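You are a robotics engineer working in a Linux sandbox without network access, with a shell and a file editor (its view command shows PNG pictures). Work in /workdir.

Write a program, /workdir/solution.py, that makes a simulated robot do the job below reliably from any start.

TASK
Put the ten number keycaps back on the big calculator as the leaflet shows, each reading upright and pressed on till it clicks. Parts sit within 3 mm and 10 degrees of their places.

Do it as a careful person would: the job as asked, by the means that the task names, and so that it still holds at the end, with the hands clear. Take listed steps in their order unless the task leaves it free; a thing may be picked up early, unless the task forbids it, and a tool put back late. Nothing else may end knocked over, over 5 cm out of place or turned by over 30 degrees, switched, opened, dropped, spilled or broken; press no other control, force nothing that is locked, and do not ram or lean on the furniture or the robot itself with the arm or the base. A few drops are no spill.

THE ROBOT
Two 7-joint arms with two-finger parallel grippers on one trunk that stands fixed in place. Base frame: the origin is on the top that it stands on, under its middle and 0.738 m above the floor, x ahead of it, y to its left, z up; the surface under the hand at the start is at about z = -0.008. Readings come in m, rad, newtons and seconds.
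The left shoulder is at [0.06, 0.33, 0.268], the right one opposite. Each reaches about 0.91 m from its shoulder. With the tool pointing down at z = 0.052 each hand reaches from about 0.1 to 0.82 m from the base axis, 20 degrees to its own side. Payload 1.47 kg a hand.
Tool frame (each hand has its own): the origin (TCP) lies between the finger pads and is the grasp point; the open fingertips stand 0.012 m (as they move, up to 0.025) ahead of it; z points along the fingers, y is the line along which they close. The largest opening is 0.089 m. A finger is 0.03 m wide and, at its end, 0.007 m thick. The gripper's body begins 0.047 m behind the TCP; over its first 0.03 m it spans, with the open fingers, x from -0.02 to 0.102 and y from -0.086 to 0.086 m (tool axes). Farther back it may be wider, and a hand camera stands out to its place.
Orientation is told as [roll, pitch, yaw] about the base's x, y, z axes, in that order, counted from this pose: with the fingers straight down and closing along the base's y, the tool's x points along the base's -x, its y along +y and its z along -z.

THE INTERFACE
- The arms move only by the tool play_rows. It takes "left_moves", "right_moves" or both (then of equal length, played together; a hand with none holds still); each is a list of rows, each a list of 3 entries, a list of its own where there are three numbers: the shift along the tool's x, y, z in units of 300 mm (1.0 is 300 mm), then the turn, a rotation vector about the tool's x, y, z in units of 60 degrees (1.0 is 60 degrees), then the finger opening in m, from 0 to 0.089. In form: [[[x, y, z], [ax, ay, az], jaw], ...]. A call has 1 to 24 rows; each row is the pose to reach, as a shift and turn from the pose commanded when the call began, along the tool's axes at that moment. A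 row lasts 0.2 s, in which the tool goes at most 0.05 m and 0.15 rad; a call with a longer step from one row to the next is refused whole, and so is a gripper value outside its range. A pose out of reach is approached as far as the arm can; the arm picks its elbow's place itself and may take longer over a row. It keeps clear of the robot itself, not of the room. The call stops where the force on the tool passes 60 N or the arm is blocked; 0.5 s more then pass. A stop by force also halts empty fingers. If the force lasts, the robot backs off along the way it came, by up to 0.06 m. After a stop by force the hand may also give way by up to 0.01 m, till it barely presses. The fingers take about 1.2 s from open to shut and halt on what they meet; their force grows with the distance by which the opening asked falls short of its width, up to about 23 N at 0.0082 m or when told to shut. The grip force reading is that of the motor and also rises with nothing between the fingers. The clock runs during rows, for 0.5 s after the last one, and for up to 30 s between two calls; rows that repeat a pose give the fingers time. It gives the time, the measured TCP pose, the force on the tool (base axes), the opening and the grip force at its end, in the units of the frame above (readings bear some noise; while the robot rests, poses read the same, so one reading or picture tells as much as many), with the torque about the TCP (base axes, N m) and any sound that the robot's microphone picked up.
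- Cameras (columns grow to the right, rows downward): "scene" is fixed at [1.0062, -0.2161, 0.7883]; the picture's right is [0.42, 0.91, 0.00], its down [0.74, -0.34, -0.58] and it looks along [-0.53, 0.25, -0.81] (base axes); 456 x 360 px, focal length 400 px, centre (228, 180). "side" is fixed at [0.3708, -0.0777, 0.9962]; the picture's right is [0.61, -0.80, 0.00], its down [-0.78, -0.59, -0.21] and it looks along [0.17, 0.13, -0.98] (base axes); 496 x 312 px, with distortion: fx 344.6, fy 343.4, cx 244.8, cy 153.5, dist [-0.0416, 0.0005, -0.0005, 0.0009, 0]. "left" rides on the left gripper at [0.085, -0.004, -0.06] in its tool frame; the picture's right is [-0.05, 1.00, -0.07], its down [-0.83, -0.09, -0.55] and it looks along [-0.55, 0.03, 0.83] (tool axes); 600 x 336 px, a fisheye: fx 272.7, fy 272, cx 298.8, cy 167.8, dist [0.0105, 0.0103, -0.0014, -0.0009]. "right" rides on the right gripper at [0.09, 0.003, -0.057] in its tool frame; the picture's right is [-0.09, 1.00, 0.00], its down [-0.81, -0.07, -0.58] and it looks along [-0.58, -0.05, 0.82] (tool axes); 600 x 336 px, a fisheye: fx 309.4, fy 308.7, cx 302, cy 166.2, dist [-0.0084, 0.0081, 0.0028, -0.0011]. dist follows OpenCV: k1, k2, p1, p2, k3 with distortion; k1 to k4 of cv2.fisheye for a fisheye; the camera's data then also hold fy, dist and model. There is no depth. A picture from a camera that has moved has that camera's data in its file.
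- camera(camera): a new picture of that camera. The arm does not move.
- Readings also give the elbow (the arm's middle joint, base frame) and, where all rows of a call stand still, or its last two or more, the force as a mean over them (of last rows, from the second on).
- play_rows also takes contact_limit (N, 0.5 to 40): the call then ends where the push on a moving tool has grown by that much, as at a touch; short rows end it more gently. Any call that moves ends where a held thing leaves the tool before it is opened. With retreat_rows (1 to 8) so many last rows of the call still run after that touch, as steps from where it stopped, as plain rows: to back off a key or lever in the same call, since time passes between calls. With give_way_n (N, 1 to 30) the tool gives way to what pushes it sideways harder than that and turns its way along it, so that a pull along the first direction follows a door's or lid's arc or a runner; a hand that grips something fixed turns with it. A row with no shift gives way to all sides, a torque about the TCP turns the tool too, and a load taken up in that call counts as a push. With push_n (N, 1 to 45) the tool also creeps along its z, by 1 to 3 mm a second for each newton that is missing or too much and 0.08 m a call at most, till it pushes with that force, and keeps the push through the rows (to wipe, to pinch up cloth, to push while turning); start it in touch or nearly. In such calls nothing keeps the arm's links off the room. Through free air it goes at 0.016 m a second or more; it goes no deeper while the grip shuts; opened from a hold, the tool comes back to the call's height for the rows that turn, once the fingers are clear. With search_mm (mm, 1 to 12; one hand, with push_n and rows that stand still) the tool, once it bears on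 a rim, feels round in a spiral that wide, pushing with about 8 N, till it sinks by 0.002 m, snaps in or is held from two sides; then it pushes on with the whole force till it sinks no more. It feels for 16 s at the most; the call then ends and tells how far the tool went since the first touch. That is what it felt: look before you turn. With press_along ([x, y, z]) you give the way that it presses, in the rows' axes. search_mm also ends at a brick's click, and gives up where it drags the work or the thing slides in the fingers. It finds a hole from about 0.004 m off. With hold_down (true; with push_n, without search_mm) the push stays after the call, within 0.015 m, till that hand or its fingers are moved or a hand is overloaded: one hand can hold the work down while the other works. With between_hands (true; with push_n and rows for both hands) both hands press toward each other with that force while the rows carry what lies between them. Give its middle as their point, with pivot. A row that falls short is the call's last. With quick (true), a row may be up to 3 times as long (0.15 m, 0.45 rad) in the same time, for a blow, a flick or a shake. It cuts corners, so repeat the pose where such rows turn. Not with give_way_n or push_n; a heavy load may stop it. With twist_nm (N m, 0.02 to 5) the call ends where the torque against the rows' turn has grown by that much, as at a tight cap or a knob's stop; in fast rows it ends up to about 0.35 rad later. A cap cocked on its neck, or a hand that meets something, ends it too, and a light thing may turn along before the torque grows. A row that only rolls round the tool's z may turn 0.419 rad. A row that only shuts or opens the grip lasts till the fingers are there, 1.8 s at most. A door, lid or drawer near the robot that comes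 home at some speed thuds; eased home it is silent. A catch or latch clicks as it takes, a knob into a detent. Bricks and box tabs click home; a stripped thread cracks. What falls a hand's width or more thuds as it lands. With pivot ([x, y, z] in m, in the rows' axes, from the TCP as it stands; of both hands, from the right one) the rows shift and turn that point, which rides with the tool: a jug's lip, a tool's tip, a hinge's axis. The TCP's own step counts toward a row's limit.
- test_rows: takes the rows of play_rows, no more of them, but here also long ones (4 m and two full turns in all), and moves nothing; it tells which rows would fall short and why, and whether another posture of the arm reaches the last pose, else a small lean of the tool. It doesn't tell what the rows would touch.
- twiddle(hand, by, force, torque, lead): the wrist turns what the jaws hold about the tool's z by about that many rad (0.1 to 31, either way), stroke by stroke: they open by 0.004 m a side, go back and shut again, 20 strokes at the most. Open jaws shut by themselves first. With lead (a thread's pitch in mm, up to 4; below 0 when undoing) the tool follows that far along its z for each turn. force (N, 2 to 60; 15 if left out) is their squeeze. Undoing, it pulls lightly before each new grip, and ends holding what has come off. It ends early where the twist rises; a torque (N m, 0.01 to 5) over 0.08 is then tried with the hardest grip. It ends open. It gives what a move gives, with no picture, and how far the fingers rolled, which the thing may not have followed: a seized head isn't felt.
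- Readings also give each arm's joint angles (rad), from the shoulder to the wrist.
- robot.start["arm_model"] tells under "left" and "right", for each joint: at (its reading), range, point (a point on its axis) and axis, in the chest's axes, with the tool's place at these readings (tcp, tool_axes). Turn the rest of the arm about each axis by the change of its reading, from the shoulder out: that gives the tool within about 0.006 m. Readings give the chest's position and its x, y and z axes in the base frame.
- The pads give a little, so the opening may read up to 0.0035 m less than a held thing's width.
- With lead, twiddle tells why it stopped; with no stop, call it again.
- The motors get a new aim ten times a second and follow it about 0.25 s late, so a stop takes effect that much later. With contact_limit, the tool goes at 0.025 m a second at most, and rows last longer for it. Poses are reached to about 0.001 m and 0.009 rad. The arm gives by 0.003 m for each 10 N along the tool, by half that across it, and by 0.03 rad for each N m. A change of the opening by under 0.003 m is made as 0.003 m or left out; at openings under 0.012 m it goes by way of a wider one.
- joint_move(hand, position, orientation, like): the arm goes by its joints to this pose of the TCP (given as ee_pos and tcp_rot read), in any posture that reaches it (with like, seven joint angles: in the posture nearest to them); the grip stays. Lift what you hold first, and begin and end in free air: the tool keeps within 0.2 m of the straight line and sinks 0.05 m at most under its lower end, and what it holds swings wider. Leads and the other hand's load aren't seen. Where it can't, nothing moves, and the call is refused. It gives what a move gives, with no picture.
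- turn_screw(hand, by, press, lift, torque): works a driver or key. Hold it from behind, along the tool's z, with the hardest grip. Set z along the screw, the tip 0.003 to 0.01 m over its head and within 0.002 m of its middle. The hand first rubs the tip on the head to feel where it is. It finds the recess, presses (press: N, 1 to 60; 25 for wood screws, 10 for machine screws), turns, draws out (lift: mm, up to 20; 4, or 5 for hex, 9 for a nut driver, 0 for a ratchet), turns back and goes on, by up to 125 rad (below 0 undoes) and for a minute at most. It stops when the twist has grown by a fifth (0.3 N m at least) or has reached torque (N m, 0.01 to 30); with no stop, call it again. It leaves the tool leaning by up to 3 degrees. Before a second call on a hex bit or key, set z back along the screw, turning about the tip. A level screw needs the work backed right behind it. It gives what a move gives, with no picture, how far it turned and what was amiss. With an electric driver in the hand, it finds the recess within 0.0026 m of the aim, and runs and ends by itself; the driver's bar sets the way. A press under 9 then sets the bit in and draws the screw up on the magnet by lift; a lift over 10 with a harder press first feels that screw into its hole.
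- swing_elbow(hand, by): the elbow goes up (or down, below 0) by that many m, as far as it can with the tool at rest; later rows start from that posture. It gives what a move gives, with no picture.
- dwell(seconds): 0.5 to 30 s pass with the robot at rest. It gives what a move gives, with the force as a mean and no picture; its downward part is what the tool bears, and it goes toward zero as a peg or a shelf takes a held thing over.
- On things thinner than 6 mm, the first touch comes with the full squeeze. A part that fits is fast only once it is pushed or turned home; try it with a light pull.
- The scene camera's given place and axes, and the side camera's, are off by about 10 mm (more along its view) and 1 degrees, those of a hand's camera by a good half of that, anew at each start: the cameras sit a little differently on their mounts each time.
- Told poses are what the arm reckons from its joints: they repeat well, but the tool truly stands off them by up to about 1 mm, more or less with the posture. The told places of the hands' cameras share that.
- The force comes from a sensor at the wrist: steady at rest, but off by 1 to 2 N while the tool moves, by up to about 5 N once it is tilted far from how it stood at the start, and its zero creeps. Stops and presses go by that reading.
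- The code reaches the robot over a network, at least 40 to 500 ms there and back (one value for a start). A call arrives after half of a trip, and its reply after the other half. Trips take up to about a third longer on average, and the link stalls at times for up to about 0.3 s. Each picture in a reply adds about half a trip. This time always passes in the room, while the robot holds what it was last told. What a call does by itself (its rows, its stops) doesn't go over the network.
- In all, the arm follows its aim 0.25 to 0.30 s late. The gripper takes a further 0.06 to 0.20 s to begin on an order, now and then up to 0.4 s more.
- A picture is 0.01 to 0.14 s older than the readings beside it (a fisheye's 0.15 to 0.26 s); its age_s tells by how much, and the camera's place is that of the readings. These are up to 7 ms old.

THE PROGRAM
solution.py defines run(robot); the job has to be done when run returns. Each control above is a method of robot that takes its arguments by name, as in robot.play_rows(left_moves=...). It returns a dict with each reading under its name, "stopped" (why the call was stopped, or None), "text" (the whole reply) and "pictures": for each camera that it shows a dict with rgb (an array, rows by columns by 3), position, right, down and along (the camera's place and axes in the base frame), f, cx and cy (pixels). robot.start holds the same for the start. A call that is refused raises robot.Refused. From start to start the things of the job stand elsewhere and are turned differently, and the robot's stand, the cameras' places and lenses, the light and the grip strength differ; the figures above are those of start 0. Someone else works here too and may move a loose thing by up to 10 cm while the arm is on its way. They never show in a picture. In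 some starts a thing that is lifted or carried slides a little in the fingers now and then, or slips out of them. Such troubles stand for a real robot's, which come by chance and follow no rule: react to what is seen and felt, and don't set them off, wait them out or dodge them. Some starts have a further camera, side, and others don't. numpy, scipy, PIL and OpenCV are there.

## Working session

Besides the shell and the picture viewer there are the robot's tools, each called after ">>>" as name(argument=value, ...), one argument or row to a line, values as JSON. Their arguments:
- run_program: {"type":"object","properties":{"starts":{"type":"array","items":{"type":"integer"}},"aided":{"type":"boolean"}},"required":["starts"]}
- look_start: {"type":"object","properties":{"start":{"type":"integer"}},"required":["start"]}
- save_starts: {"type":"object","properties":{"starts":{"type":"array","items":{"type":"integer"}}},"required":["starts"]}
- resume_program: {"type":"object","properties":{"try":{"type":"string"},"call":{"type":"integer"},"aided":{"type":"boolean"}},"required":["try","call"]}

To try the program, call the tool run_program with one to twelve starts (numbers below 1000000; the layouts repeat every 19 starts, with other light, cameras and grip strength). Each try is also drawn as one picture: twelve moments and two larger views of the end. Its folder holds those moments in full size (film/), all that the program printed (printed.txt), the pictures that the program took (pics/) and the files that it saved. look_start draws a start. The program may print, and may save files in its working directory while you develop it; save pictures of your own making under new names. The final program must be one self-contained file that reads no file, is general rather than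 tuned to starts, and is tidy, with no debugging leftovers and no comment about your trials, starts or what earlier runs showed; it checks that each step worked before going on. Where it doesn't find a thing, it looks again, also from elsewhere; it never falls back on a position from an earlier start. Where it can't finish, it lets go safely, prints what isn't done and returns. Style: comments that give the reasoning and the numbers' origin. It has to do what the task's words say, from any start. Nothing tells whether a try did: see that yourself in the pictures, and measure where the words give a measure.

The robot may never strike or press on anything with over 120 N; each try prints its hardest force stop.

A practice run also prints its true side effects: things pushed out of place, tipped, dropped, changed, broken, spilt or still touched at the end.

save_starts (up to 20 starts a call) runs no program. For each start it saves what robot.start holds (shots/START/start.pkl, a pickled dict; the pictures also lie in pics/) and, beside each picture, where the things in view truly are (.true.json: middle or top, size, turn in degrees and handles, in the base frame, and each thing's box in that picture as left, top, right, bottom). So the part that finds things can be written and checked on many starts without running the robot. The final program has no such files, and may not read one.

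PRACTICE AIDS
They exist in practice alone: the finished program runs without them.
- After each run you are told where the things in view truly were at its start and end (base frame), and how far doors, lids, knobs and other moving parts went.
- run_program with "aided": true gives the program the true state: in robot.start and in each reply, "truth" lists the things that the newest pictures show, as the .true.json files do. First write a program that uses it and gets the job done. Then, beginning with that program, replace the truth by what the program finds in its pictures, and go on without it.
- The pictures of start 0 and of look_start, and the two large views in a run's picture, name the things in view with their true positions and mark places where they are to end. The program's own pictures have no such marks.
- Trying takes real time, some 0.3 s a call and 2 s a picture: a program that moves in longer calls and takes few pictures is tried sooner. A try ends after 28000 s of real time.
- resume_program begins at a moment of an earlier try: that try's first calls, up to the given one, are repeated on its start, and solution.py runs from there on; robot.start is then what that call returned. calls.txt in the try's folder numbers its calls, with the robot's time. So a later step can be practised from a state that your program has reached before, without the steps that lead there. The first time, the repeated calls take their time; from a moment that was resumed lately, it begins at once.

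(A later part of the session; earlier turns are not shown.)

```bash
cd /workdir && cat src/g_hands.py src/h_plan.py
```

```text
# ---------------------------------------------------------------- getting about

OPEN = 0.034                # leaves 7 mm to each side of a cap, and the camera a view of it
TIP = tip_ahead(0.02)
# Hand pitches for looking, the preferred one first.  The camera leans by about 0.58 rad.
FROM_ABOVE, FROM_ASIDE = (0.58, 0.35, 0.85), (0, -0.25, 0.25, 1.0)
CLOSE, HIGH = (0.16, 0.19, 0.23, 0.28), (0.42, 0.47, 0.36, 0.53)


class Hands:
    """Moves the two arms among the things on the desk, one arm at a time."""

    def __init__(self, arms, desk):
        self.arms, self.desk = arms, desk

    def park(self, arm):
        """Out to its own side and higher than anything on the desk."""
        poses = [pose(pointing_down(arm.mirror * yaw), [0.22, arm.mirror * y, 0.38])
                 for y in (0.68, 0.6) for yaw in (2.6, -0.5)]
        for T, q in zip(poses, arm.postures(poses)[0]):
            arm.parked = arm.parked or self.transfer(arm, T, q)

    def travel(self, arm, T, q):
        for other in self.arms:
            if other is not arm:
                self.park(other)
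        return self.transfer(arm, T, q)

    def transfer(self, arm, T, q):
        """Straight up, across by the joints and straight down.  A joint move sees nothing of
        the room and may stray from the way foreseen here, so it gets a wide margin."""
        boxes = self.desk.obstacles()
        for height in (0.13, 0.2, 0.28, 0.38, 0.45):
            ends = [raised(arm.tool, height), raised(T, height)]
            (here, there), costs = arm.solve(ends, [arm.joints, q])
            if np.isinf(costs[1]) or arm.room_on_way(here, there, boxes) < 0.035:
                continue
            if not arm.is_at(ends[0]):
                arm.follow(ends[:1])
            if arm.room_on_way(arm.joints, there, boxes) > 0.03 and arm.jump(ends[1], there):
                return arm.is_at(T) or arm.follow([T])
        return False

    def carry(self, arm, goal, q, grasp):
        """Take the held cap to the goal, or as much above it as the way needs.  The way is as
        low as it can be, so that a cap that slips out doesn't fall far."""
        points = np.vstack([hand_points(arm.opening),
                            apply(np.linalg.inv(grasp), CAP_MARKS[:, 0] * self.desk.scale)])
        start = arm.aim
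        # Turning all joints evenly leads round the shoulder and keeps the wrist in its range.
        way = arm.forward(np.linspace(arm.joints, q, 61))[0]
        way[:, :3, 3] += np.linspace(start[:3, 3] - way[0, :3, 3], goal[:3, 3] - way[-1, :3, 3], 61)
        way[0], way[-1] = start, goal
        boxes = self.desk.obstacles()
        for height in np.arange(max(start[2, 3], goal[2, 3]), 0.36, 0.004):
            way[:, 2, 3] = height
            room = clearance(placed(way, points), boxes, 0.01)
            if room.min() > 0.005:
                # A cap that is caught must not lift the calculator, which weighs about 6 N.
                return (arm.shift(UP * min(0.005, height - start[2, 3]), contact_limit=4)
                        and arm.follow(way[::6], step=0.025) and self.holds_cap(arm))
        return False

    def holds_cap(self, arm):
        # A cap is 13 mm high and 29 from corner to corner; the pads may read 3.5 mm less.
        return arm.jaw == 0 and 0.009 < arm.opening / self.desk.scale < 0.029

    def view(self, point, pitches, distances, seen=(), arms=None):
        """A picture of the point from a side not yet seen, or None if no hand gets there."""
        boxes, options = self.desk.obstacles(), []
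        choices = grid(np.arange(12) * np.pi / 6, range(len(pitches)), range(len(distances)))
        for arm in arms or self.arms:
            poses = np.array([pose(pointing_down(yaw, pitches[int(p)]), point)
                              @ pose(position=-apply(arm.mount, [0, 0, distances[int(d)]]))
                              for yaw, p, d in choices])
            rays = (poses @ arm.mount)[:, :3, 3] - point
            q, cost = arm.postures(poses)
            cost += choices[:, 1:] @ [1.5, 1] + arm.parked + 0.1 * np.abs(q - arm.joints).max(1)
            for view in seen:
                cost += 6 * np.exp(5 * (unit(rays) @ unit(view.camera[:3, 3] - point) - 1))
            if self.desk.leaflet is not None:
                sight = point + np.linspace(0.15, 1, 24)[:, None] * rays[:, None]
                cost[clearance(sight, boxes, 0.01) < 0.005] += 8
            cost[self.room_from_above(poses, arm.opening, boxes) < 0.015] = np.inf
            options += [(cost[i] + 2 * rank, arm, poses[i], q[i])
                        for rank, i in enumerate(np.argsort(cost)[:16:4])]
        for cost, arm, T, q in sorted(options, key=lambda option: option[0]):
            if np.isfinite(cost) and self.travel(arm, T, q):
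                return arm.look()
        return None

    @staticmethod
    def room_from_above(poses, opening, boxes):
        """The hand's least gap at each pose and on the way straight down to it."""
        points = placed(poses, hand_points(opening))
        return np.min([clearance(points + UP * up, boxes, 0.02) for up in (0, 0.03, 0.06)], axis=0)


# ---------------------------------------------------------------- choosing a grasp

# `grasp` is the tool's pose in the cap's axes and `goal` its pose when it lets go.  `kind`
# names similar plans, so that those that went wrong are not chosen again at once.
Plan = namedtuple("Plan", "cost kind arm grasp opening q_pick goal q_goal to_stem")

# The fingers must reach the cap's upright skirt, 5.4 mm under its top, or it creeps out.  If
# they reach over 10.8 mm down, their steps land on the neighbouring keys.
GRASP_DEPTH = 0.009
HOVER = np.array([0, 0, -0.04, 0, 0, 0])
CAP_INSIDE = grid(*[np.linspace(-0.93, 0.93, 9) * half for half in CAP_HALF])
CAP_EDGES = edges_of(CAP_CORNERS, 0.0007)[:, 0]
NOTCH = np.pi / 12          # the steps in which the hand's lean is chosen


def grasp_of(side, pitch, slide, reach):
    """Closing across the cap's y (even sides) or x, leaning by the pitch, with the fingers
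    slid along their width and their tips `reach` past the cap's middle."""
    return pose(pointing_down(side * np.pi / 2, pitch)) @ pose(position=(slide, 0, reach - TIP))


def tightness(room):
    """The cost of a gap; things are located to about a millimetre."""
    return np.where(room < -0.0005, np.inf, 6 * np.exp(-np.maximum(room, -0.001) / 0.0012))


def rate_hold(grasps, scale):
    """The cost of how little of the cap, and of its skirt, lies between the pads."""
    inside = placed(np.linalg.inv(grasps), CAP_INSIDE * scale)
    covered = (np.abs(inside[..., 0]) < 0.014) & (inside[..., 2] < TIP)
    skirt = covered[:, CAP_INSIDE[:, 2] < SKIRT - CAP_HALF[2]].mean(1)
    return np.where(covered.mean(1) < 0.2, np.inf, 7 * np.exp(-skirt / 0.12))


def rate_room(desk, cap, grasps):
    """For each grasp the cost of the room that the fingers have, and the opening to use."""
    x, y, z = np.moveaxis(placed(np.linalg.inv(grasps), CAP_EDGES * desk.scale), -1, 0)
    widths = 2 * (np.abs(y) * (np.abs(x) < 0.016) * (z < TIP + 0.001)).max(1)
    boxes, poses = desk.obstacles(without=cap), cap.pose @ grasps

    def room(openings, backs):
        gaps = []
        for side in (1, -1):
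            finger = np.vstack([finger_points(0.02, side) - [0, 0, back] for back in backs])
            outward = side * (openings[:, None, None] - 0.02) / 2 * poses[:, None, :3, 1]
            gaps.append(clearance(placed(poses, finger[finger[:, 2] > -0.02]) + outward, boxes, 0.008))
        return np.minimum(*gaps)

    openings = np.array([np.maximum(OPEN, widths + 0.009), widths + 0.007, widths + 0.003])
    shut = room(widths, [0])
    costs = np.array([tightness(np.minimum(shut, room(opening, [0, 0.007, 0.016]))) + extra
                      for opening, extra in zip(openings, (0, 0.3, 2.5))])
    return np.c_[costs.min(0), np.choose(costs.argmin(0), openings)]


def rate_poses(desk, arm, poses):
    """Postures for hovering over these tool poses, and the cost of that and of going down."""
    hovers = np.array([nudged(T, HOVER) for T in poses])
    q, cost = arm.postures(hovers)
    cost = np.maximum(cost, arm.solve(poses, q)[1])
    body = np.concatenate([placed(poses, BODY_POINTS)]
                          + [placed(hovers, BODY_POINTS) + UP * up for up in (0, 0.04)], 1)
    return q, cost + tightness(clearance(body, desk.obstacles(), 0.03) / 4 - 0.001)


def plans_to_stem(desk, arms, cap):
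    """Ways to take an upright cap straight to its stem."""
    reach = GRASP_DEPTH - CAP_HALF[2]
    choices = grid(range(4), steps(0.006, 0.003))
    grasps = np.array([grasp_of(side, 0, slide, reach) for side, slide in choices])
    costs, openings = rate_room(desk, cap, grasps).T
    costs += rate_hold(grasps, desk.scale)
    goals = desk.seat(cap.digit) @ grasps
    column, row = PLACES[cap.digit]
    for arm in arms:
        q_pick, pick_costs = rate_poses(desk, arm, cap.pose @ grasps)
        q_goal, goal_costs = rate_poses(desk, arm, goals)
        for i, (side, slide) in enumerate(choices):
            # The fingers had better go down beside other caps than beside working keys.
            beside = [(column + k, row) if side % 2 else (column, row + k) for k in (1, -1)]
            cost = (costs[i] + pick_costs[i] + goal_costs[i] + (slide / 0.005) ** 2
                    + 0.8 * any(key in FIXED_KEYS for key in beside)
                    + 0.2 * np.abs(q_goal[i] - q_pick[i]).max())
            yield Plan(cost, (arm.side, side), arm, grasps[i], openings[i], q_pick[i], goals[i],
                       q_goal[i], True)


def free_spot(desk, arms, cap):
    """A point nearby with flat floor all round it, in easy reach and far from tall things."""
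    points = cap.centre + grid(steps(0.3, 0.012), steps(0.3, 0.012), [0])
    points[:, 2] = [desk.floor_at(point) for point in points]
    ring = np.array([(r * np.cos(a), r * np.sin(a), 0.002) for r, a
                     in grid(np.arange(0.002, 0.04, 0.004), np.arange(10) * np.pi / 5)])
    cost = 10 * np.linalg.norm(points - cap.centre, axis=1)
    boxes = desk.obstacles(without=cap)
    cost += 20 * in_batches(lambda some: clearance(some[:, None] + ring, boxes, 0.001) < 0, points)
    cost += 20 * (points[:, 2] > desk.table + 0.01)
    tall = desk.robot_boxes() + desk.leaflet_boxes()
    cost -= 30 * clearance(points[:, None] + UP * 0.06, tall, 0.13)
    out = np.array([np.linalg.norm((points - arm.shoulder)[:, :2], axis=1) for arm in arms])
    cost += 40 * np.maximum(0, np.abs(out.min(0) - 0.43) - 0.2)
    # Bare table is only sure to be there close to the things that stand on it.
    from_things = np.minimum(np.linalg.norm(points - cap.centre, axis=1),
                             np.linalg.norm(points - desk.keypad[:3, 3], axis=1) - 0.12)
    cost += (points[:, 2] == desk.table) * np.where(from_things < 0.07, 1, 20)
    return points[cost.argmin()]


def square_grasps(cap):
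    """Grasps across two sides of the cap, leaning any way: their kinds, poses and costs."""
    choices = grid(range(4), np.arange(-11, 13), steps(0.016, 0.004),
                   [-0.005, -0.0025, 0, 0.002, 0.004, 0.007])
    grasps = np.array([grasp_of(side, NOTCH * lean, *shift) for side, lean, *shift in choices])
    holds = in_batches(lambda some: rate_hold(some, cap.scale), grasps)
    return choices[:, :2], grasps, holds + 30 * np.abs(choices[:, 2])


def rough_grasps(cap):
    """The same for grasps from above on whatever part of a wedged cap sticks out."""
    found = []
    for kind in grid(range(24), [-2, 0, 2], [-2, 0, 2]):
        R = cap.pose[:3, :3].T @ turn("ZYX", NOTCH * kind) @ FINGERS_DOWN
        points = CAP_EDGES * cap.scale @ R
        for slide in steps(0.012, 0.006):
            _, y, z = points[np.abs(points[:, 0] - slide) < 0.014].T
            for tip in z.min() + np.array([0.004, 0.006, 0.009, 0.012, 0.015]):
                middle = (y[z < tip].min() + y[z < tip].max()) / 2
                # It is squeezed out if it widens at the fingertips, and twists unless its
                # faces are parallel to the pads.
                widening = (np.ptp(y[z < tip + 0.001]) - np.ptp(y[z < tip - 0.002])) / 0.003
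                cost = 5 + 8 * widening + 15 * (1 - np.abs(R[:, 1]).max())
                found.append((kind, pose(R, R @ [slide, middle, tip - TIP]), cost))
    return map(np.array, zip(*found))


def plans_to_floor(desk, arms, cap, kinds, grasps, costs):
    """Ways to lay a cap down in the open, face up or at least nearer to it.  The hand leans
    one way to take it and another way to lay it down, which turns it by the difference."""
    usable = ((cap.pose @ grasps)[:, 2, 2] < -0.45) & np.isfinite(costs)
    kinds, grasps = kinds[usable], grasps[usable]
    room_costs, openings = in_batches(lambda some: rate_room(desk, cap, some), grasps).T
    costs = costs[usable] + room_costs
    corners = placed(np.linalg.inv(grasps), CAP_CORNERS * desk.scale)
    fingers = finger_points(0.02, 1)

    # For each tilt at which the cap may be let go, in notches, the cost of the work then left.
    # It topples onto its bottom from up to 56 degrees, and onto a side from 34 either way.
    left_to_do = {0: 4, 1: 5, 2: 6.5, 3: 8.5, 5: 12, 6: 11, 7: 12, 8: 14, 11: 19, 12: 18}
    spot, yaws = free_spot(desk, arms, cap), np.arange(12) * np.pi / 6
    if np.linalg.norm((spot - cap.centre)[:2]) < 0.03 and not cap.is_upright:
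        # It lies in the open already, so only turning it over is of any use.
        tilt = np.arccos(np.clip(cap.pose[2, 2], -1, 1)) / NOTCH
        left_to_do = {end: cost for end, cost in left_to_do.items() if end < max(1, tilt - 2.5)}
    best = {}
    for lean in range(-4, 5):
        up = pointing_down(0, NOTCH * lean)[2]
        tilts = np.arccos(np.clip(grasps[:, 2, :3] @ up, -1, 1)) / NOTCH
        # A finger's corner may reach the floor first; the cap then drops the rest.
        drop = np.maximum(0, (corners @ up).min(1) - (fingers @ up).min())
        for i in np.flatnonzero(np.isfinite(costs) & (drop < 0.008)):
            cost = costs[i] + 500 * drop[i] + left_to_do.get(round(tilts[i]), np.inf)
            key = (*kinds[i], lean)
            if cost < best.get(key, (np.inf,))[0]:
                best[key] = (cost, i, lean, (corners[i] @ up).min() - drop[i])
    best = sorted(best.values())[:400]
    for arm in arms if best else ():
        layings = {lean: rate_poses(desk, arm, [level(*spot + UP * 0.012, yaw)
                                                @ grasp_of(0, NOTCH * lean, 0, 0) for yaw in yaws])
                   for lean in range(-4, 5)}
        picks = rate_poses(desk, arm, [cap.pose @ grasps[entry[1]] for entry in best])
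        for (cost, i, lean, lowest), q_pick, pick_cost in zip(best, *picks):
            q_goal, goal_costs = layings[lean]
            goal_costs = goal_costs + 0.4 * np.abs(q_goal - q_pick).max(1)
            k = goal_costs.argmin()
            R = pointing_down(yaws[k], NOTCH * lean)
            goal = pose(R, spot - np.r_[(R @ corners[i].mean(0))[:2], lowest])
            leaning = 2 + (cap.pose @ grasps[i])[2, 2] + R[2, 2]
            yield Plan(cost + pick_cost + goal_costs[k] + 2 * leaning, (arm.side, *kinds[i]), arm,
                       grasps[i], openings[i], q_pick, goal, q_goal[k], False)


def choose_plan(desk, arms, cap, tried):
    """The cheapest plan, or None.  Each sort is only worked out if it could be the cheapest."""
    def price(plan):
        return plan.cost + 3 * tried[plan.kind] + 0.7 * tried[plan.arm.side, plan.to_stem]

    plans = []
    if cap.is_upright and cap.digit is not None:
        plans += plans_to_stem(desk, arms, cap)
    for least, grasps in ((4.5, square_grasps), (14, rough_grasps)):
        if min(map(price, plans), default=np.inf) > least:
            plans += plans_to_floor(desk, arms, cap, *grasps(cap))
    return min((plan for plan in plans if np.isfinite(plan.cost)), key=price, default=None)
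```

```bash
cd /workdir && cat src/i_job.py
```

```text
# ---------------------------------------------------------------- the job

class Job:
    def __init__(self, robot):
        self.link = Link(robot)
        self.arms = [Arm(self.link, side) for side in ("left", "right")]
        self.desk = Desk(self.arms)
        self.hands = Hands(self.arms, self.desk)
        self.keypad_lost = False
        self.expected = len(PLACES)     # caps to account for, less those searched for in vain
        self.high_views = []            # the latest views of the desk from high up
        self.references = []            # views of the calculator as it was, with its pose then

    # ------------------------------------------------------------ finding things

    def map_desk(self):
        """Find the calculator and the leaflet from a safe height, then calibrate the cameras."""
        desk, views = self.desk, self.high_views
        for arm in self.arms:
            arm.jaw = OPEN
            arm.follow([raised(arm.tool, 0.38)])
        first_views = [View(picture) for picture in self.link.robot.start["pictures"].values()]
        matches = [match_keypad(view, level(0.42, 0, desk.table, 0), 0.45, steps(np.pi, 0.1), 0.004)
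                   for view in first_views]
        matches.sort(key=lambda match: -match[0])
        views.append(self.find_keypad([T[:3, 3] for _, T in matches]))
        for x in (0, -0.2, 0.2, -0.1, 0.1):
            view = self.hands.view(apply(desk.keypad, [x, 0.15, 0]), FROM_ABOVE, (0.53, 0.47))
            views += [view] if view else []
            desk.leaflet = find_leaflet(first_views + views, desk.keypad)
            if desk.leaflet is not None:
                break
        else:
            raise Failed("the leaflet was not found, so the hands can't go down safely")
        desk.scale = np.mean([self.calibrate_camera(arm) for arm in self.arms])
        better = find_leaflet(views, desk.keypad)
        desk.leaflet = desk.leaflet if better is None else better
        desk.update_trays(views)

    def find_keypad(self, points):
        """Look down on the likely points, then all over the table.  Returns the view."""
        desk = self.desk
        for point in [*points, *grid([0.3, 0.55], [0, 0.3, -0.3], [desk.table])]:
            for _ in range(2):
                view = self.hands.view(point, FROM_ABOVE, (0.46, 0.5))
                if not view:
                    break
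                _, T = match_keypad(view, level(*point, 0), 0.25, steps(np.pi, 0.1), 0.004,
                                    filled=desk.filled)
                score, T = match_keypad(view, T, 0.015, steps(0.06, 0.02), 0.003,
                                        1 + steps(0.09, 0.03), desk.filled)
                point = T[:3, 3]
                # The keypad scores about 0.8 from above, other things up to 0.45.
                if score > 0.58:
                    desk.keypad = level(*point, yaw_of(T))
                    return view
        raise Failed("the calculator was not found")

    def calibrate_camera(self, arm):
        """Views that differ in side, distance and aim tell the camera's error from the
        keypad's pose.  Returns the keypad's scale."""
        desk, views = self.desk, []
        shots = [(FROM_ABOVE, 0.4, 0, 0.04), (FROM_ABOVE, 0.22, 0, -0.02),
                 (FROM_ASIDE, 0.18, 0.03, -0.02), (FROM_ASIDE, 0.18, -0.03, -0.02),
                 (FROM_ASIDE, 0.18, 0, -0.02), (FROM_ASIDE, 0.3, 0, -0.02)]
        for _ in range(2):
            for pitches, distance, x, y in shots:
                seen = views[-2:] if pitches is FROM_ASIDE else []
                view = self.hands.view(apply(desk.keypad, [x, y, KEY_TOP]), pitches,
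                                       (distance, distance + 0.04), seen, [arm])
                views += [view] if view else []
            if len(views) > 3:
                keypad, scale, share = calibrate(arm, views, desk.keypad, 0.01)
                if share > 0.6:
                    desk.keypad, desk.scale, desk.table = keypad, scale, keypad[2, 3]
                if share > 0.6 and self.feel_height(arm):
                    keypad[2, 3] = desk.table = arm.table
                    desk.keypad, desk.scale, _ = calibrate(arm, views, keypad, 1e-5)
                    if self.track_keypad(arm.look()):
                        self.high_views.append(views[0])
                        self.references = ([(views[1], desk.keypad)] + self.references
                                           + [(views[0], desk.keypad)])
                        return desk.scale
            views = []
            self.find_keypad([desk.keypad[:3, 3]])
        raise Failed(f"the {arm.side} camera could not be calibrated on the keypad")

    def go_over(self, digit, handicaps):
        """Bring the handiest arm over a digit's place, pointing down.  `handicaps` names the
        arms to choose from, each with an extra cost."""
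        desk = self.desk
        poses = [desk.seat(digit) @ grasp_of(side, 0, 0, -0.005) for side in range(4)]
        options = [(cost + arm.parked + handicaps[arm], arm, T, q) for arm in handicaps
                   for T, q, cost in zip(poses, *rate_poses(desk, arm, poses))]
        for cost, arm, T, q in sorted(options, key=lambda option: option[0]):
            if np.isfinite(cost) and self.hands.travel(arm, nudged(T, HOVER), q):
                return arm
        raise Failed("the keypad is out of reach")

    def touch_place(self, arm, digit, height):
        """With the shut fingertips, feel for something at about this height over the table at
        a digit's place.  Returns how much higher it is, or None if nothing is there."""
        desk = self.desk
        goal = apply(desk.keypad, desk.scale * (key_centre(*PLACES[digit]) + UP * height))
        goal[2] += tip_ahead(0)
        arm.set_jaw(0)
        if arm.follow([pose(arm.aim[:3, :3], goal + UP * 0.008)], contact_limit=4):
            if not arm.touch(-UP * 0.013):
                return None
        return arm.tool[2, 3] - goal[2]

    def feel_height(self, arm):
        """Pictures leave heights in doubt by 1 to 2 mm, so touch the middle stem."""
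        hover = self.go_over(5, {arm: 0}).aim
        higher = self.touch_place(arm, 5, STEM_TOP)
        arm.follow([hover], step=0.015)
        arm.set_jaw(OPEN)
        if higher is None or abs(higher) > 0.004:
            return False
        arm.table = self.desk.keypad[2, 3] + higher
        return True

    def track_keypad(self, view):
        """Fit the keypad to one view.  Seen from the hand that is about to work on it, this
        also cancels that arm's own error.  False if it isn't where it was."""
        desk = self.desk
        before = level(*desk.keypad[:2, 3], view.arm.table, yaw_of(desk.keypad))

        def moved(x):
            return before @ level(x[0], x[1], 0, x[2])

        step, share = fit_edges([view], keypad_marks(desk.filled),
                                lambda x: scaled(moved(x), desk.scale), np.zeros(3),
                                [0.004, 0.004, 0.05], (6, 4, 2, 2),
                                desk.key_boxes() + desk.display_boxes())
        self.keypad_lost = share < 0.6
        if not self.keypad_lost:
            desk.keypad = moved(step)
        return not self.keypad_lost

    def refind_keypad(self):
        desk = self.desk
        self.track_keypad(self.find_keypad([desk.keypad[:3, 3]]))
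        view = self.hands.view(desk.keypad[:3, 3], FROM_ABOVE, (0.25, 0.3))
        if not view or not self.track_keypad(view):
            raise Failed("the calculator has moved and was not found again")
        return view

    def caps_missing(self):
        return max(0, self.expected - len(self.desk.caps) - len(self.desk.filled))

    def take_stock(self, near=()):
        """Look round, first near the given points, until all ten caps are accounted for."""
        desk, visited = self.desk, []
        around = [(-0.27, 0), (0.27, 0), (0, 0), (-0.3, -0.2), (0.3, -0.2), (0, -0.2),
                  (-0.45, 0.15), (0.45, 0.15)]
        places = [*near, *(tray[0][:3, 3] for tray in desk.trays),
                  *(apply(desk.keypad, [x, y, 0]) for x, y in around)]
        for x, y, _ in places:
            place = np.array([max(x, 0.15), y, desk.table])
            if self.caps_missing() and clearance(place[None], [desk.case_box()]) < 0.02:
                self.search_calculator()
            if not self.caps_missing():
                return
            view = self.hands.view(place, FROM_ABOVE, HIGH)
            if not view:
                continue
            self.high_views = self.high_views[-5:] + [view]
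            desk.update_trays(self.high_views)
            misses = 0
            while misses < 3:
                spots = [(paleness, point) for paleness, point in desk.pale_spots(view)
                         if np.linalg.norm(point - place) < 0.28 and paleness > 45
                         and all(np.linalg.norm(point - old) > 0.007 for old in visited)]
                if not spots or not self.caps_missing():
                    break
                visited.append(max(spots, key=lambda spot: spot[0])[1])
                misses += not self.inspect_spot(visited[-1])
        self.expected -= self.caps_missing()

    def search_calculator(self):
        """Look for a cap that has fallen onto the calculator."""
        desk = self.desk
        for old_view, old_keypad in self.references:
            arm, T = old_view.arm, desk.keypad @ np.linalg.inv(old_keypad) @ old_view.tool
            if not self.hands.travel(arm, T, arm.postures([T])[0][0]):
                continue
            view = arm.look()
            if not self.track_keypad(view):
                self.refind_keypad()
                continue
            for point in desk.changed_spots(view, old_view, old_keypad)[:2]:
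                point[2] = desk.floor_at(point) + 0.009
                if self.identify(point, self.hands.view(point, FROM_ABOVE, CLOSE) or view):
                    return

    def inspect_spot(self, point):
        """Look closely at a pale spot, or at the nearest one if it has been moved meanwhile."""
        for _ in range(2):
            view = self.hands.view(point, FROM_ABOVE, CLOSE)
            spots = [spot for _, spot in self.desk.pale_spots(view)] if view else []
            away = [np.linalg.norm(spot - point) for spot in spots]
            if min(away, default=1) > 0.12:
                break
            point = spots[np.argmin(away)]
            if min(away) < 0.03:
                return self.identify(point, view)
        return None

    def identify(self, point, view_from_above):
        """Work out what lies at the point and how, and note it if it is a loose cap."""
        desk, views = self.desk, [view_from_above]
        flat = level(*point[:2], desk.floor_at(point) + CAP_HALF[2] * desk.scale, 0)
        cap = find_face_up(views[0], flat, desk.scale, 0.01, set(PLACES) - set(desk.filled))

        def look_from_aside():
            view = self.hands.view(point, FROM_ASIDE, CLOSE, views)
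            views.extend([view] if view else [])

        # The second view tells where along the first one's line of sight the cap is.
        look_from_aside()
        ray = unit(views[0].camera[:3, 3] - cap.centre)
        poses = [shifted(cap.pose, ray * up) for up in np.arange(-0.006, 0.018, 0.001)]
        support = edge_support(views, CAP_MARKS, scaled(np.array(poses), desk.scale))
        cap = Cap(poses[support.argmax()], desk.scale, views).refined(FREE)
        solid = desk.key_boxes() + [desk.case_box()] + desk.cap_boxes()
        if not (cap.is_upright and cap.scores.max() > 0.88 and cap.support > 0.5):
            look_from_aside()
            look_from_aside()
            cap = max(Cap(cap.pose, desk.scale, views).refined(FREE),
                      find_any_pose(views, point, desk.scale, solid),
                      key=lambda cap: cap.merit + 100 * clearance(cap.centre[None], solid, 0.003))
        # True fits have a support of about 0.65.
        if min(cap.support, cap.merit) < 0.42 or (cap.is_upright and cap.digit is None):
            return None
        if cap.digit in desk.filled or clearance(cap.centre[None], solid) < 0.003:
            return None
        if cap.is_upright:
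            cap.pose = level(*cap.centre, yaw_of(cap.pose))
        desk.caps = [old for old in desk.caps if old.digit is None or old.digit != cap.digit]
        desk.caps.append(cap)
        views.clear()               # pictures are large, and these have done their work
        return cap

    def forget(self, cap):
        self.desk.caps = [other for other in self.desk.caps if other is not cap]

    # ------------------------------------------------------------ handling a cap

    def pick(self, cap, plan):
        """Check from right above that the cap is still there, and close the fingers on it."""
        desk, arm = self.desk, plan.arm
        view = arm.look()
        seen = Cap(cap.pose, desk.scale, [view]).refined(SLIDING if cap.is_upright else SHIFTING)
        moved = difference(cap.pose, seen.pose)
        if seen.support < 0.33 or np.linalg.norm(moved[:3]) > 0.003 or abs(moved[5]) > 0.1:
            return False
        grip = seen.pose @ plan.grasp
        ahead = grip[:3, 2]
        arm.jaw = plan.opening
        depth = TIP - apply(np.linalg.inv(plan.grasp), CAP_CORNERS * desk.scale)[:, 2].min()
        if not arm.follow([shifted(grip, -ahead * (depth + 0.003))], contact_limit=6):
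            return False
        # Where there is room, the floor beside the cap tells its height better than pictures.
        floor = desk.floor_at(cap.centre)
        low = pose(grip[:3, :3], [*grip[:2, 3], floor + TIP + 0.002])
        room = clearance(apply(low, hand_points(plan.opening)), desk.obstacles(without=cap))
        tips_up = 2 * CAP_HALF[2] * desk.scale - depth
        if plan.to_stem and abs(grip[2, 3] - TIP - tips_up - floor) < 0.002 and room > 0.001:
            arm.touch(ahead * (depth + tips_up + 0.007))
            height = arm.tool[2, 3] - tip_ahead(plan.opening) + tips_up + TIP
            if abs(height - grip[2, 3]) > 0.003:
                return False
            grip[2, 3] = height
        arm.follow([grip], step=0.003, contact_limit=4)
        if np.linalg.norm((arm.tool - grip)[:3, 3]) > 0.002:
            return False
        arm.set_jaw(0)
        return self.hands.holds_cap(arm)

    def let_go(self, arm, opening):
        """Open just as far as there is room, and back off along the fingers."""
        arm.set_jaw(opening)
        arm.follow([nudged(arm.aim, HOVER)], step=0.01)
        arm.set_jaw(OPEN)

    def lay_down(self, arm, goal, q, grasp, opening=OPEN):
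        if not self.hands.carry(arm, shifted(goal, UP * 0.006), q, grasp):
            return False
        if arm.follow([shifted(goal, UP * 0.004)], contact_limit=4):
            arm.touch(-UP * 0.008)
        self.let_go(arm, opening)
        return True

    def put_on_stem(self, digit, plan):
        """Slide the held cap onto its stem and let go.  False if it is not on."""
        desk, arm = self.desk, plan.arm
        taken = find_held(arm.look(), plan.grasp, digit, desk.scale)
        taken = plan.grasp if taken is None else taken
        if not self.hands.carry(arm, shifted(plan.goal, UP * 0.02), plan.q_goal, plan.grasp):
            return False
        # Cap and stems are measured in one picture, so the camera's error drops out.
        view = arm.look()
        held = find_held(view, plan.grasp, digit, desk.scale)
        if not self.track_keypad(view) or held is None:
            return False
        # If it has slid on the way, one camera can't tell in which direction: take it anew.
        if np.linalg.norm(difference(taken, held)[:3]) > 0.0012:
            return False
        self.link.heard.clear()
        seat = desk.seat(digit) @ held
        on_stem = CLICK_TRAVEL + SOCKET_DEPTH

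        def sunk():
            return seat[2, 3] + on_stem - arm.tool[2, 3]

        # The socket's mouth catches the stem from 2 mm off; beyond that, try to either side.
        for aside in (0, 0.003, -0.003):
            above = shifted(seat, aside * seat[:3, 0] + UP * (on_stem + 0.004))
            if not arm.follow([above], contact_limit=5) or not self.hands.holds_cap(arm):
                break
            # It stops 1.5 mm short of the loose seat: the fingers stay high between the keys.
            rest = arm.force
            arm.touch(-UP * (0.004 + SOCKET_DEPTH - 0.0015), 6)
            if sunk() < 0.0035:
                arm.push_down(0.002, 10, rest, lambda: sunk() > 0.0035)
            if not self.hands.holds_cap(arm):
                break
            if sunk() > 0.0025:
                self.let_go(arm, arm.opening + 0.0025)
                return True
            arm.follow([above], step=0.006)
        arm.shift(UP * 0.01)
        return False

    def sits_on_stem(self, cap, digit):
        off = np.abs(difference(self.desk.seat(digit), cap.pose))
        return cap.digit == digit and (off < [0.002, 0.002, 0.0055, 0.15, 0.15, 0.15]).all()

    def shows_on_stem(self, view, digit):
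        """One view can't tell nearer from higher, so the cap is only sought along its stem."""
        loose = shifted(self.desk.seat(digit), UP * CLICK_TRAVEL)
        return self.sits_on_stem(Cap(loose, self.desk.scale, [view]).refined(SINKING), digit)

    def press(self, arm, digit):
        """See from above that the cap sits on its stem, and push it home with the fingertips."""
        hover, view = arm.aim, arm.look()
        if not self.track_keypad(view) or not self.shows_on_stem(view, digit):
            return False
        rest = arm.force
        higher = self.touch_place(arm, digit, KEY_TOP)
        is_on = higher is not None and higher < SOCKET_DEPTH - 0.0005
        if is_on:
            # A push fit takes up to 42 N; the robot stops itself at 60.
            arm.push_down(0.003, 48, rest, self.has_clicked)
        arm.follow([hover], step=0.015)
        arm.jaw = OPEN
        # A cap that was already level with the other keys has no click left to give.
        return is_on and (self.has_clicked() or higher < CLICK_TRAVEL / 3)

    def has_clicked(self):
        return "snap" in str(self.link.heard)

    def move_cap(self, cap, plan):
        """Carry out a plan, ending with the hand empty.  True if the cap is on its stem."""
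        arm = plan.arm
        if not self.hands.travel(arm, nudged(cap.pose @ plan.grasp, HOVER), plan.q_pick):
            return False
        picked = self.pick(cap, plan)
        self.forget(cap)
        origin = arm.tool, arm.joints
        if picked and plan.to_stem and self.put_on_stem(cap.digit, plan):
            return True
        if picked and not plan.to_stem:
            self.lay_down(arm, plan.goal, plan.q_goal, plan.grasp)
        if self.hands.holds_cap(arm):
            self.lay_down(arm, *origin, plan.grasp, plan.opening)
        if arm.jaw == 0 or not picked:
            self.let_go(arm, plan.opening)
        return False

    def fit(self, digit):
        """Get one cap clicked on, whatever happens to it on the way.  True if it is."""
        desk, tried, last_seen = self.desk, Counter(), []
        for _ in range(16):
            if self.keypad_lost:
                self.refind_keypad()
            self.take_stock(last_seen)
            # A cap whose digit is hidden has to be turned over to be read.
            caps = [cap for cap in desk.caps if cap.digit in (digit, None)]
            for cap in sorted(caps, key=lambda cap: -cap.scores[digit]):
                if self.sits_on_stem(cap, digit) and tried["press"] < 3:
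                    self.forget(cap)
                    self.link.heard.clear()
                    arm = self.go_over(digit, {arm: 8 * tried[arm] for arm in self.arms})
                    on_stem = True
                    break
                plan = choose_plan(desk, self.arms, cap, tried)
                if plan:
                    tried.update([plan.kind, (plan.arm.side, plan.to_stem)])
                    arm, on_stem = plan.arm, self.move_cap(cap, plan)
                    break
            else:
                # Either it isn't found or it can't be taken as it seems to lie: look afresh.
                tried["look"] += 1
                if tried["look"] > 2:
                    break
                desk.caps = [cap for cap in desk.caps if cap not in caps]
                self.expected, last_seen = len(PLACES), [cap.centre for cap in caps]
                continue
            if on_stem:
                if self.press(arm, digit):
                    return True
                tried.update(["press", arm])
            last_seen = [apply(arm.tool, [0, 0, TIP - HOVER[2]]), cap.centre]
        return False

    def check_keys(self):
        """Read the fitted keys once more.  Any that no view shows upright counts as not done."""
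        desk, views, seen = self.desk, [], set()
        for aim in 2 * desk.filled:
            if aim in seen:
                continue
            view = self.hands.view(desk.seat(aim)[:3, 3], FROM_ABOVE, CLOSE[1:], views[-2:])
            if view and self.track_keypad(view):
                views.append(view)
                seen |= {digit for digit in desk.filled if self.shows_on_stem(view, digit)}
            else:
                self.refind_keypad()
        desk.filled = [digit for digit in desk.filled if digit in seen]

    def left_to_do(self):
        return [digit for digit in PLACES if digit not in self.desk.filled]

    def do(self):
        self.map_desk()
        # A cap that was given up gets a second turn, when the others are out of the way.
        for _ in range(2):
            for digit in self.left_to_do():
                if self.fit(digit):
                    self.desk.filled.append(digit)
            self.check_keys()
            if not self.left_to_do():
                break


def run(robot):
    job = Job(robot)
    try:
        job.do()
    except (Failed, robot.Refused) as error:
        print(f"Stopped: {error}.")
    for arm in job.arms:
        if job.hands.holds_cap(arm):
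            arm.touch(-UP * 0.2)
            job.let_go(arm, arm.opening + 0.004)
        job.hands.park(arm)
    if job.left_to_do():
        print("Not done: these keycaps are not on:", *job.left_to_do())
    else:
        print("All ten keycaps are on.")
```

```bash
cd /workdir && cat src/f_desk.py; cat tr.sh show.py t16.py
```

```text
# ---------------------------------------------------------------- the desk

BOARD = pose(turn("x", LEAFLET_SLOPE))      # from the middle of the leaflet's foot
BOARD_CORNERS = apply(BOARD, block([-LEAFLET_WIDTH / 2, 0, -0.0005],
                                   [LEAFLET_WIDTH / 2, LEAFLET_HEIGHT, 0]))


def find_leaflet(views, keypad):
    """The pose of the leaflet's stand somewhere behind the calculator, or None."""
    marks = edges_of(BOARD_CORNERS, 0.04)
    poses = [keypad @ level(x, y, 0, yaw) for x, y, yaw
             in grid(steps(0.3, 0.02), np.arange(0.08, 0.35, 0.02), steps(0.6, 0.12))]
    poses = narrow(views, marks, poses, np.array([0.002, 0.002, 0, 0, 0, 0.01]),
                   [(1, 10, 500), (15, 5, 50), (40, 3, 10), (60, 1.5, 1)])
    # One edge alone could be a panel's on the page: both sides and the foot must be seen.
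    x, _, z = marks[:, 0].T
    sides = (x < x.min() + 1e-4, x > x.max() - 1e-4, z < 1e-3)
    support = [[edge_support([view], marks[side], poses, 4) for view in views] for side in sides]
    return poses[0] if np.max(support, 1).min() > 0.35 else None


class Desk:
    """What is known of the things on the table."""

    def __init__(self, arms):
        self.feet = [level(*arm.shoulder[:2], 0, 0) for arm in arms]
        self.table, self.scale = -0.005, 1.0        # until they are measured
        self.keypad = self.leaflet = None
        self.trays, self.caps, self.filled = [], [], []

    def seat(self, digit):
        """The pose of a cap that is clicked home."""
        centre = key_centre(*PLACES[digit]) + UP * (KEY_TOP - CAP_HALF[2])
        return self.keypad @ pose(position=self.scale * centre)

    def keypad_box(self, low, high, key=(0, 0)):
        low, high = (self.scale * (key_centre(*key) + corner) for corner in (low, high))
        return box(self.keypad, low, high)

    def case_box(self, height=PLATE_TOP, margin=0.0):
        x = BODY_X + margin
        return self.keypad_box([-x, BODY_FRONT - margin, 0], [x, BODY_BACK + margin, height])

    def cap_boxes(self, without=None):
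        half = CAP_HALF * self.scale
        return [box(cap.pose, -half, half) for cap in self.caps if cap is not without]

    def key_boxes(self, keys=None):
        keys = FIXED_KEYS + [PLACES[digit] for digit in self.filled] if keys is None else keys
        x, y, _ = CAP_HALF
        return [self.keypad_box([-x, -y, PLATE_TOP], [x, y, KEY_TOP], key) for key in keys]

    def display_boxes(self):
        """The display's sloping face, and the case under its rear half."""
        run, rise = BODY_BACK - DISPLAY_FRONT, DISPLAY_HIGH - DISPLAY_LOW
        face = self.keypad @ pose(turn("x", np.arctan2(rise, run)),
                                  self.scale * np.array([0, DISPLAY_FRONT, DISPLAY_LOW]))
        x, y = self.scale * BODY_X, self.scale * np.hypot(run, rise)
        return [box(face, [-x, 0, -0.008], [x, y, 0.001]),
                self.keypad_box([-BODY_X, DISPLAY_FRONT + run / 2, 0],
                                [BODY_X, BODY_BACK, DISPLAY_LOW + rise / 2])]

    def robot_boxes(self):
        """The arms' columns with flange, plate and plugs, and the mast's foot and bracket."""
        mast = level(*POLE, 0, 0)
        boxes = [box(mast, [-0.055, -0.055, -0.01], [0.055, 0.055, 0.08], is_round=True),
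                 box(mast, [-0.09, -0.035, 0.075], [0.09, 0.035, 0.13])]
        for foot in self.feet:
            boxes += [box(foot, [-0.05, -0.05, 0], [0.05, 0.05, 0.15], is_round=True),
                      box(foot, [-0.066, -0.066, 0], [0.066, 0.066, 0.015], is_round=True),
                      box(foot, [-0.074, -0.074, -0.02], [0.074, 0.074, 0.001]),
                      box(foot, [-0.095, -0.04, 0], [0, 0.04, 0.06])]
        return boxes

    def tall_boxes(self):
        """What may hide the table from a camera.  The shoulders stand out over the columns."""
        shoulders = [box(foot, [-0.09, -0.09, 0.16], [0.09, 0.09, 0.34]) for foot in self.feet]
        return self.robot_boxes() + shoulders + self.leaflet_boxes() + self.display_boxes()

    def leaflet_boxes(self):
        x, board = LEAFLET_WIDTH / 2 + 0.005, self.leaflet @ BOARD
        return [box(board, [-x, -0.004, -0.015], [x, LEAFLET_HEIGHT + 0.005, 0.004]),
                box(self.leaflet, [-x, 0.05, 0], [x, 0.2, 0.06]),
                box(self.leaflet, [-x, 0.11, 0], [x, 0.2, 0.15])]

    def obstacles(self, without=None):
        if self.leaflet is None:
            # Nothing on the desk is taller than the leaflet.
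            return [box(pose(), [-2, -2, -1], [2, 2, 0.275])]
        boxes = [box(pose(), [-2, -2, -1], [2, 2, self.table]), self.case_box()]
        boxes += self.robot_boxes() + self.leaflet_boxes() + self.display_boxes() + self.key_boxes()
        boxes += [self.keypad_box([-STEM_HALF, -STEM_HALF, 0], [STEM_HALF, STEM_HALF, STEM_TOP], key)
                  for key in PLACES.values()]
        for T, (x, y), floor, rim in self.trays:
            boxes += [box(T, [-x, -y, -0.01], [x, y, floor])]
            for s in (1, -1):
                boxes += [box(T @ level(s * (x - RIM_HALF), 0, 0, 0), [-RIM_HALF, -y, 0], [RIM_HALF, y, rim]),
                          box(T @ level(0, s * (y - RIM_HALF), 0, 0), [-x, -RIM_HALF, 0], [x, RIM_HALF, rim])]
        return boxes + self.cap_boxes(without)

    def floor_at(self, point):
        """Height of what a cap at this point would lie on."""
        x, y, _ = apply(np.linalg.inv(self.keypad), point) / self.scale
        if abs(x) < BODY_X and BODY_FRONT < y < BODY_BACK:
            return self.table + self.scale * np.interp(y, [DISPLAY_FRONT, BODY_BACK],
                                                       [DISPLAY_LOW, DISPLAY_HIGH])
        for T, half, floor, _ in self.trays:
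            if (np.abs(apply(np.linalg.inv(T), point)[:2]) < half).all():
                return self.table + floor
        return self.table

    def update_trays(self, views):
        """Trays are the large patches whose colour is not the table's."""
        step, rim = 0.002, 0.012
        xs = steps(0.7, step)
        points = plane(self.keypad, xs, xs, rim)
        votes = np.zeros(points.shape[:2])
        for view in views:
            hidden = view.hidden_by(self.tall_boxes() + [self.case_box(KEY_TOP, 0.002)])
            pixels = view.project(points)
            shows = read(view.valid * ~hidden, pixels, cv2.BORDER_CONSTANT) > 0.99
            # Steep views count most: in them a rim hides none of the table.
            weight = shows * unit(view.camera[:3, 3] - points)[..., 2] ** 8
            logs = np.log(read(view.rgb, pixels) + 10)
            hue = logs[..., ::2] - logs[..., 1:2]
            green = hue[(weight > 0.1) & (hue.max(-1) < -0.1)]
            if len(green):
                votes += weight * np.sign((hue - np.median(green, 0)).max(-1) - 0.28)
        mask = cv2.morphologyEx(np.uint8(votes > 0.003), cv2.MORPH_CLOSE, disc(3))
        mask = cv2.morphologyEx(np.uint8(ndimage.binary_fill_holes(mask)), cv2.MORPH_OPEN, disc(21))
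        for outline in cv2.findContours(mask, cv2.RETR_EXTERNAL, cv2.CHAIN_APPROX_NONE)[0]:
            middle, size, angle = cv2.minAreaRect(outline)
            half = np.array(size) * step / 2
            # A tray that is seen whole is about 0.26 m long and 0.88 times as wide.
            if (0.11 < half.max() < 0.15 and 0.84 < half.min() / half.max() < 0.92
                    and cv2.contourArea(outline) > 0.8 * np.prod(size)):
                T = self.keypad @ level(*(xs[0] + np.array(middle) * step), 0, np.radians(angle))
                self.trays = [tray for tray in self.trays
                              if np.linalg.norm((tray[0] - T)[:2, 3]) > 0.18]
                self.trays.append((T, half, TRAY_FLOOR * 2 * half.max(), TRAY_RIM * 2 * half.max()))

    def pale_spots(self, view):
        """Cap-sized pale spots beside the calculator that no known cap accounts for, as
        (paleness, point).  Known caps that should show but don't are forgotten."""
        step = 0.0015
        xs = steps(min(0.5, 1.3 * (view.camera[2, 3] - self.table)), step)
        below = level(*view.camera[:2, 3], self.table + 0.013, 0)
        points = plane(below, xs, xs)
        pixels = view.project(points)
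        pale = read(view.rgb, pixels).min(2)

        def unhidden(boxes):
            return read(view.valid * ~view.hidden_by(boxes), pixels, cv2.BORDER_CONSTANT) > 0.99

        # The table ends just behind the robot.
        shows = unhidden(self.tall_boxes() + [self.case_box()] + self.key_boxes())
        shows &= points[..., 0] > -0.02
        if not shows.any():
            return []
        ground = cv2.medianBlur(np.uint8(np.where(shows, pale, np.median(pale[shows]))), 41)

        def standing_out(mask):
            # Closing wipes out the digits, opening rims, gleams and other thin things.
            body = cv2.morphologyEx(cv2.morphologyEx(pale * mask, cv2.MORPH_CLOSE, disc(7)),
                                    cv2.MORPH_OPEN, disc(7)) - ground
            return body, cv2.GaussianBlur(np.float32(body / (ground + 60.0)), (0, 0), 4)

        _, contrast = standing_out(shows)
        for cap in [cap for cap in self.caps if cap.last_view < view.number]:
            near = np.linalg.norm(points - cap.centre, axis=-1) < 0.018
            if near.sum() > 250 and shows[near].all() and contrast[near].max() < 0.15:
                self.caps.remove(cap)
        body, contrast = standing_out(shows & unhidden(self.cap_boxes()))
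        spots = []
        for y, x in np.argwhere((contrast == cv2.dilate(contrast, disc(15))) & (contrast > 0.25)):
            ray = view.camera[:3, 3] - points[y, x]
            lift = self.floor_at(points[y, x]) + 0.011 - points[y, x, 2]
            spots.append((body[y, x] * unit(ray)[2], points[y, x] + ray * lift / ray[2]))
        return spots

    def changed_spots(self, view, old_view, old_keypad):
        """Where the calculator looks different from how it looked from the same place before,
        the clearest first.  A cap on it has too nearly its colour to be found otherwise."""
        xs, ys = steps(BODY_X + 0.01, 0.001), np.arange(BODY_FRONT - 0.01, BODY_BACK, 0.001)
        points, old_points = (plane(scaled(T, self.scale), xs, ys, KEY_TOP)
                              for T in (self.keypad, old_keypad))
        (new, shows), (old, showed) = view.sample(points), old_view.sample(old_points)
        known = view.hidden_by(self.key_boxes([PLACES[d] for d in self.filled]) + self.cap_boxes())
        shows &= showed & (read(np.float32(known), view.project(points)) < 0.01)
        new, old = np.sqrt(new.min(2) + 16), np.sqrt(old.min(2) + 16)
        new *= np.median(old / new)
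        # What lies within the old picture's range 2 mm round is no change.
        change = np.maximum(new - cv2.dilate(old, disc(5)), cv2.erode(old, disc(5)) - new)
        share = cv2.GaussianBlur(np.float32(np.clip(change - 0.7, 0, 1) * shows), (0, 0), 6)
        peaks = np.argwhere((share == cv2.dilate(share, disc(31))) & (share > 0.05))
        return [points[y, x] for y, x in sorted(peaks, key=lambda at: -share[tuple(at)])]


#!/bin/sh
# compact trace: tr.sh RUN [from] [to] 
awk -v a=${2:-0} -v b=${3:-99999} '{n=substr($0,2,4)+0; if(n>=a&&n<=b)print}' runs/$1/trace.txt | sed -E 's/ +/ /g; s/\[ /[/g; s/ \]/]/g; s/(pick|put_on_stem) .*-> /\1 -> /' | cut -c1-200
from dev import *
d,arms,vs=load2(sys.argv[1]); ims=[]
for k in map(int,sys.argv[2:]):
    im=bgr(vs[k-1].rgb); cv2.putText(im,str(k),(5,20),0,.7,(0,255,255),2); ims.append(im)
if len(ims)%2: ims.append(ims[0]*0)
cv2.imwrite('v/a.png',np.vstack([np.hstack(ims[k:k+2]) for k in range(0,len(ims),2)]))
from dev import *
def desk_at(run,k):
    d,arms0,vs=load2(run); p=d['log'][k]
    link=Link(types.SimpleNamespace(start=d['start'])); arms=[Arm(link,s) for s in ('left','right')]; D=Desk(arms); vars(D).update(d['desk']); D.keypad=p['keypad']; D.filled=p['filled']; D.caps=[]
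    for T,dg in p['caps']:
        c=Cap.__new__(Cap); c.pose,c.digit,c.scale,c.last_view=T,dg,D.scale,1e9; D.caps.append(c)
    return D,arms,vs
def show(p,c): return p and f"{p.cost:.1f} {p.kind[0]} {[int(k) for k in p.kind[1:]]} {p.to_stem} open{p.opening:.3f} in-tool{np.linalg.inv(p.grasp)[:3,3]} closing{p.grasp[:3,1]} endtilt{np.degrees(np.arccos((p.goal@np.linalg.inv(p.grasp))[2,2])):.0f}"
if __name__=='__main__':
  for run,ks,pt in [('018_start15',(46,49),(.358,-.1135,.028)),('018_start10',(56,59),(.322,-.034,.033)),('018_start11',(71,74),(.296,.096,.032))]:
    D,arms,vs=desk_at(run,ks[1]-1); c=find_any_pose(vs[ks[0]-1:ks[1]],np.array(pt),D.scale,D.key_boxes()+[D.case_box()]); D.caps.append(c)
    print(run,c.centre,c.support,c.merit, 'inside', clearance(apply(c.pose,CAP_EDGES*D.scale),D.obstacles(without=c)))
    for g in (square_grasps,rough_grasps):
        t=time.time(); ps=sorted(plans_to_floor(D,arms,c,*g(c)),key=lambda p:p.cost); print(g.__name__,round(time.time()-t,1))
        for p in ps[:9:3]: print('  ',show(p,c))
```

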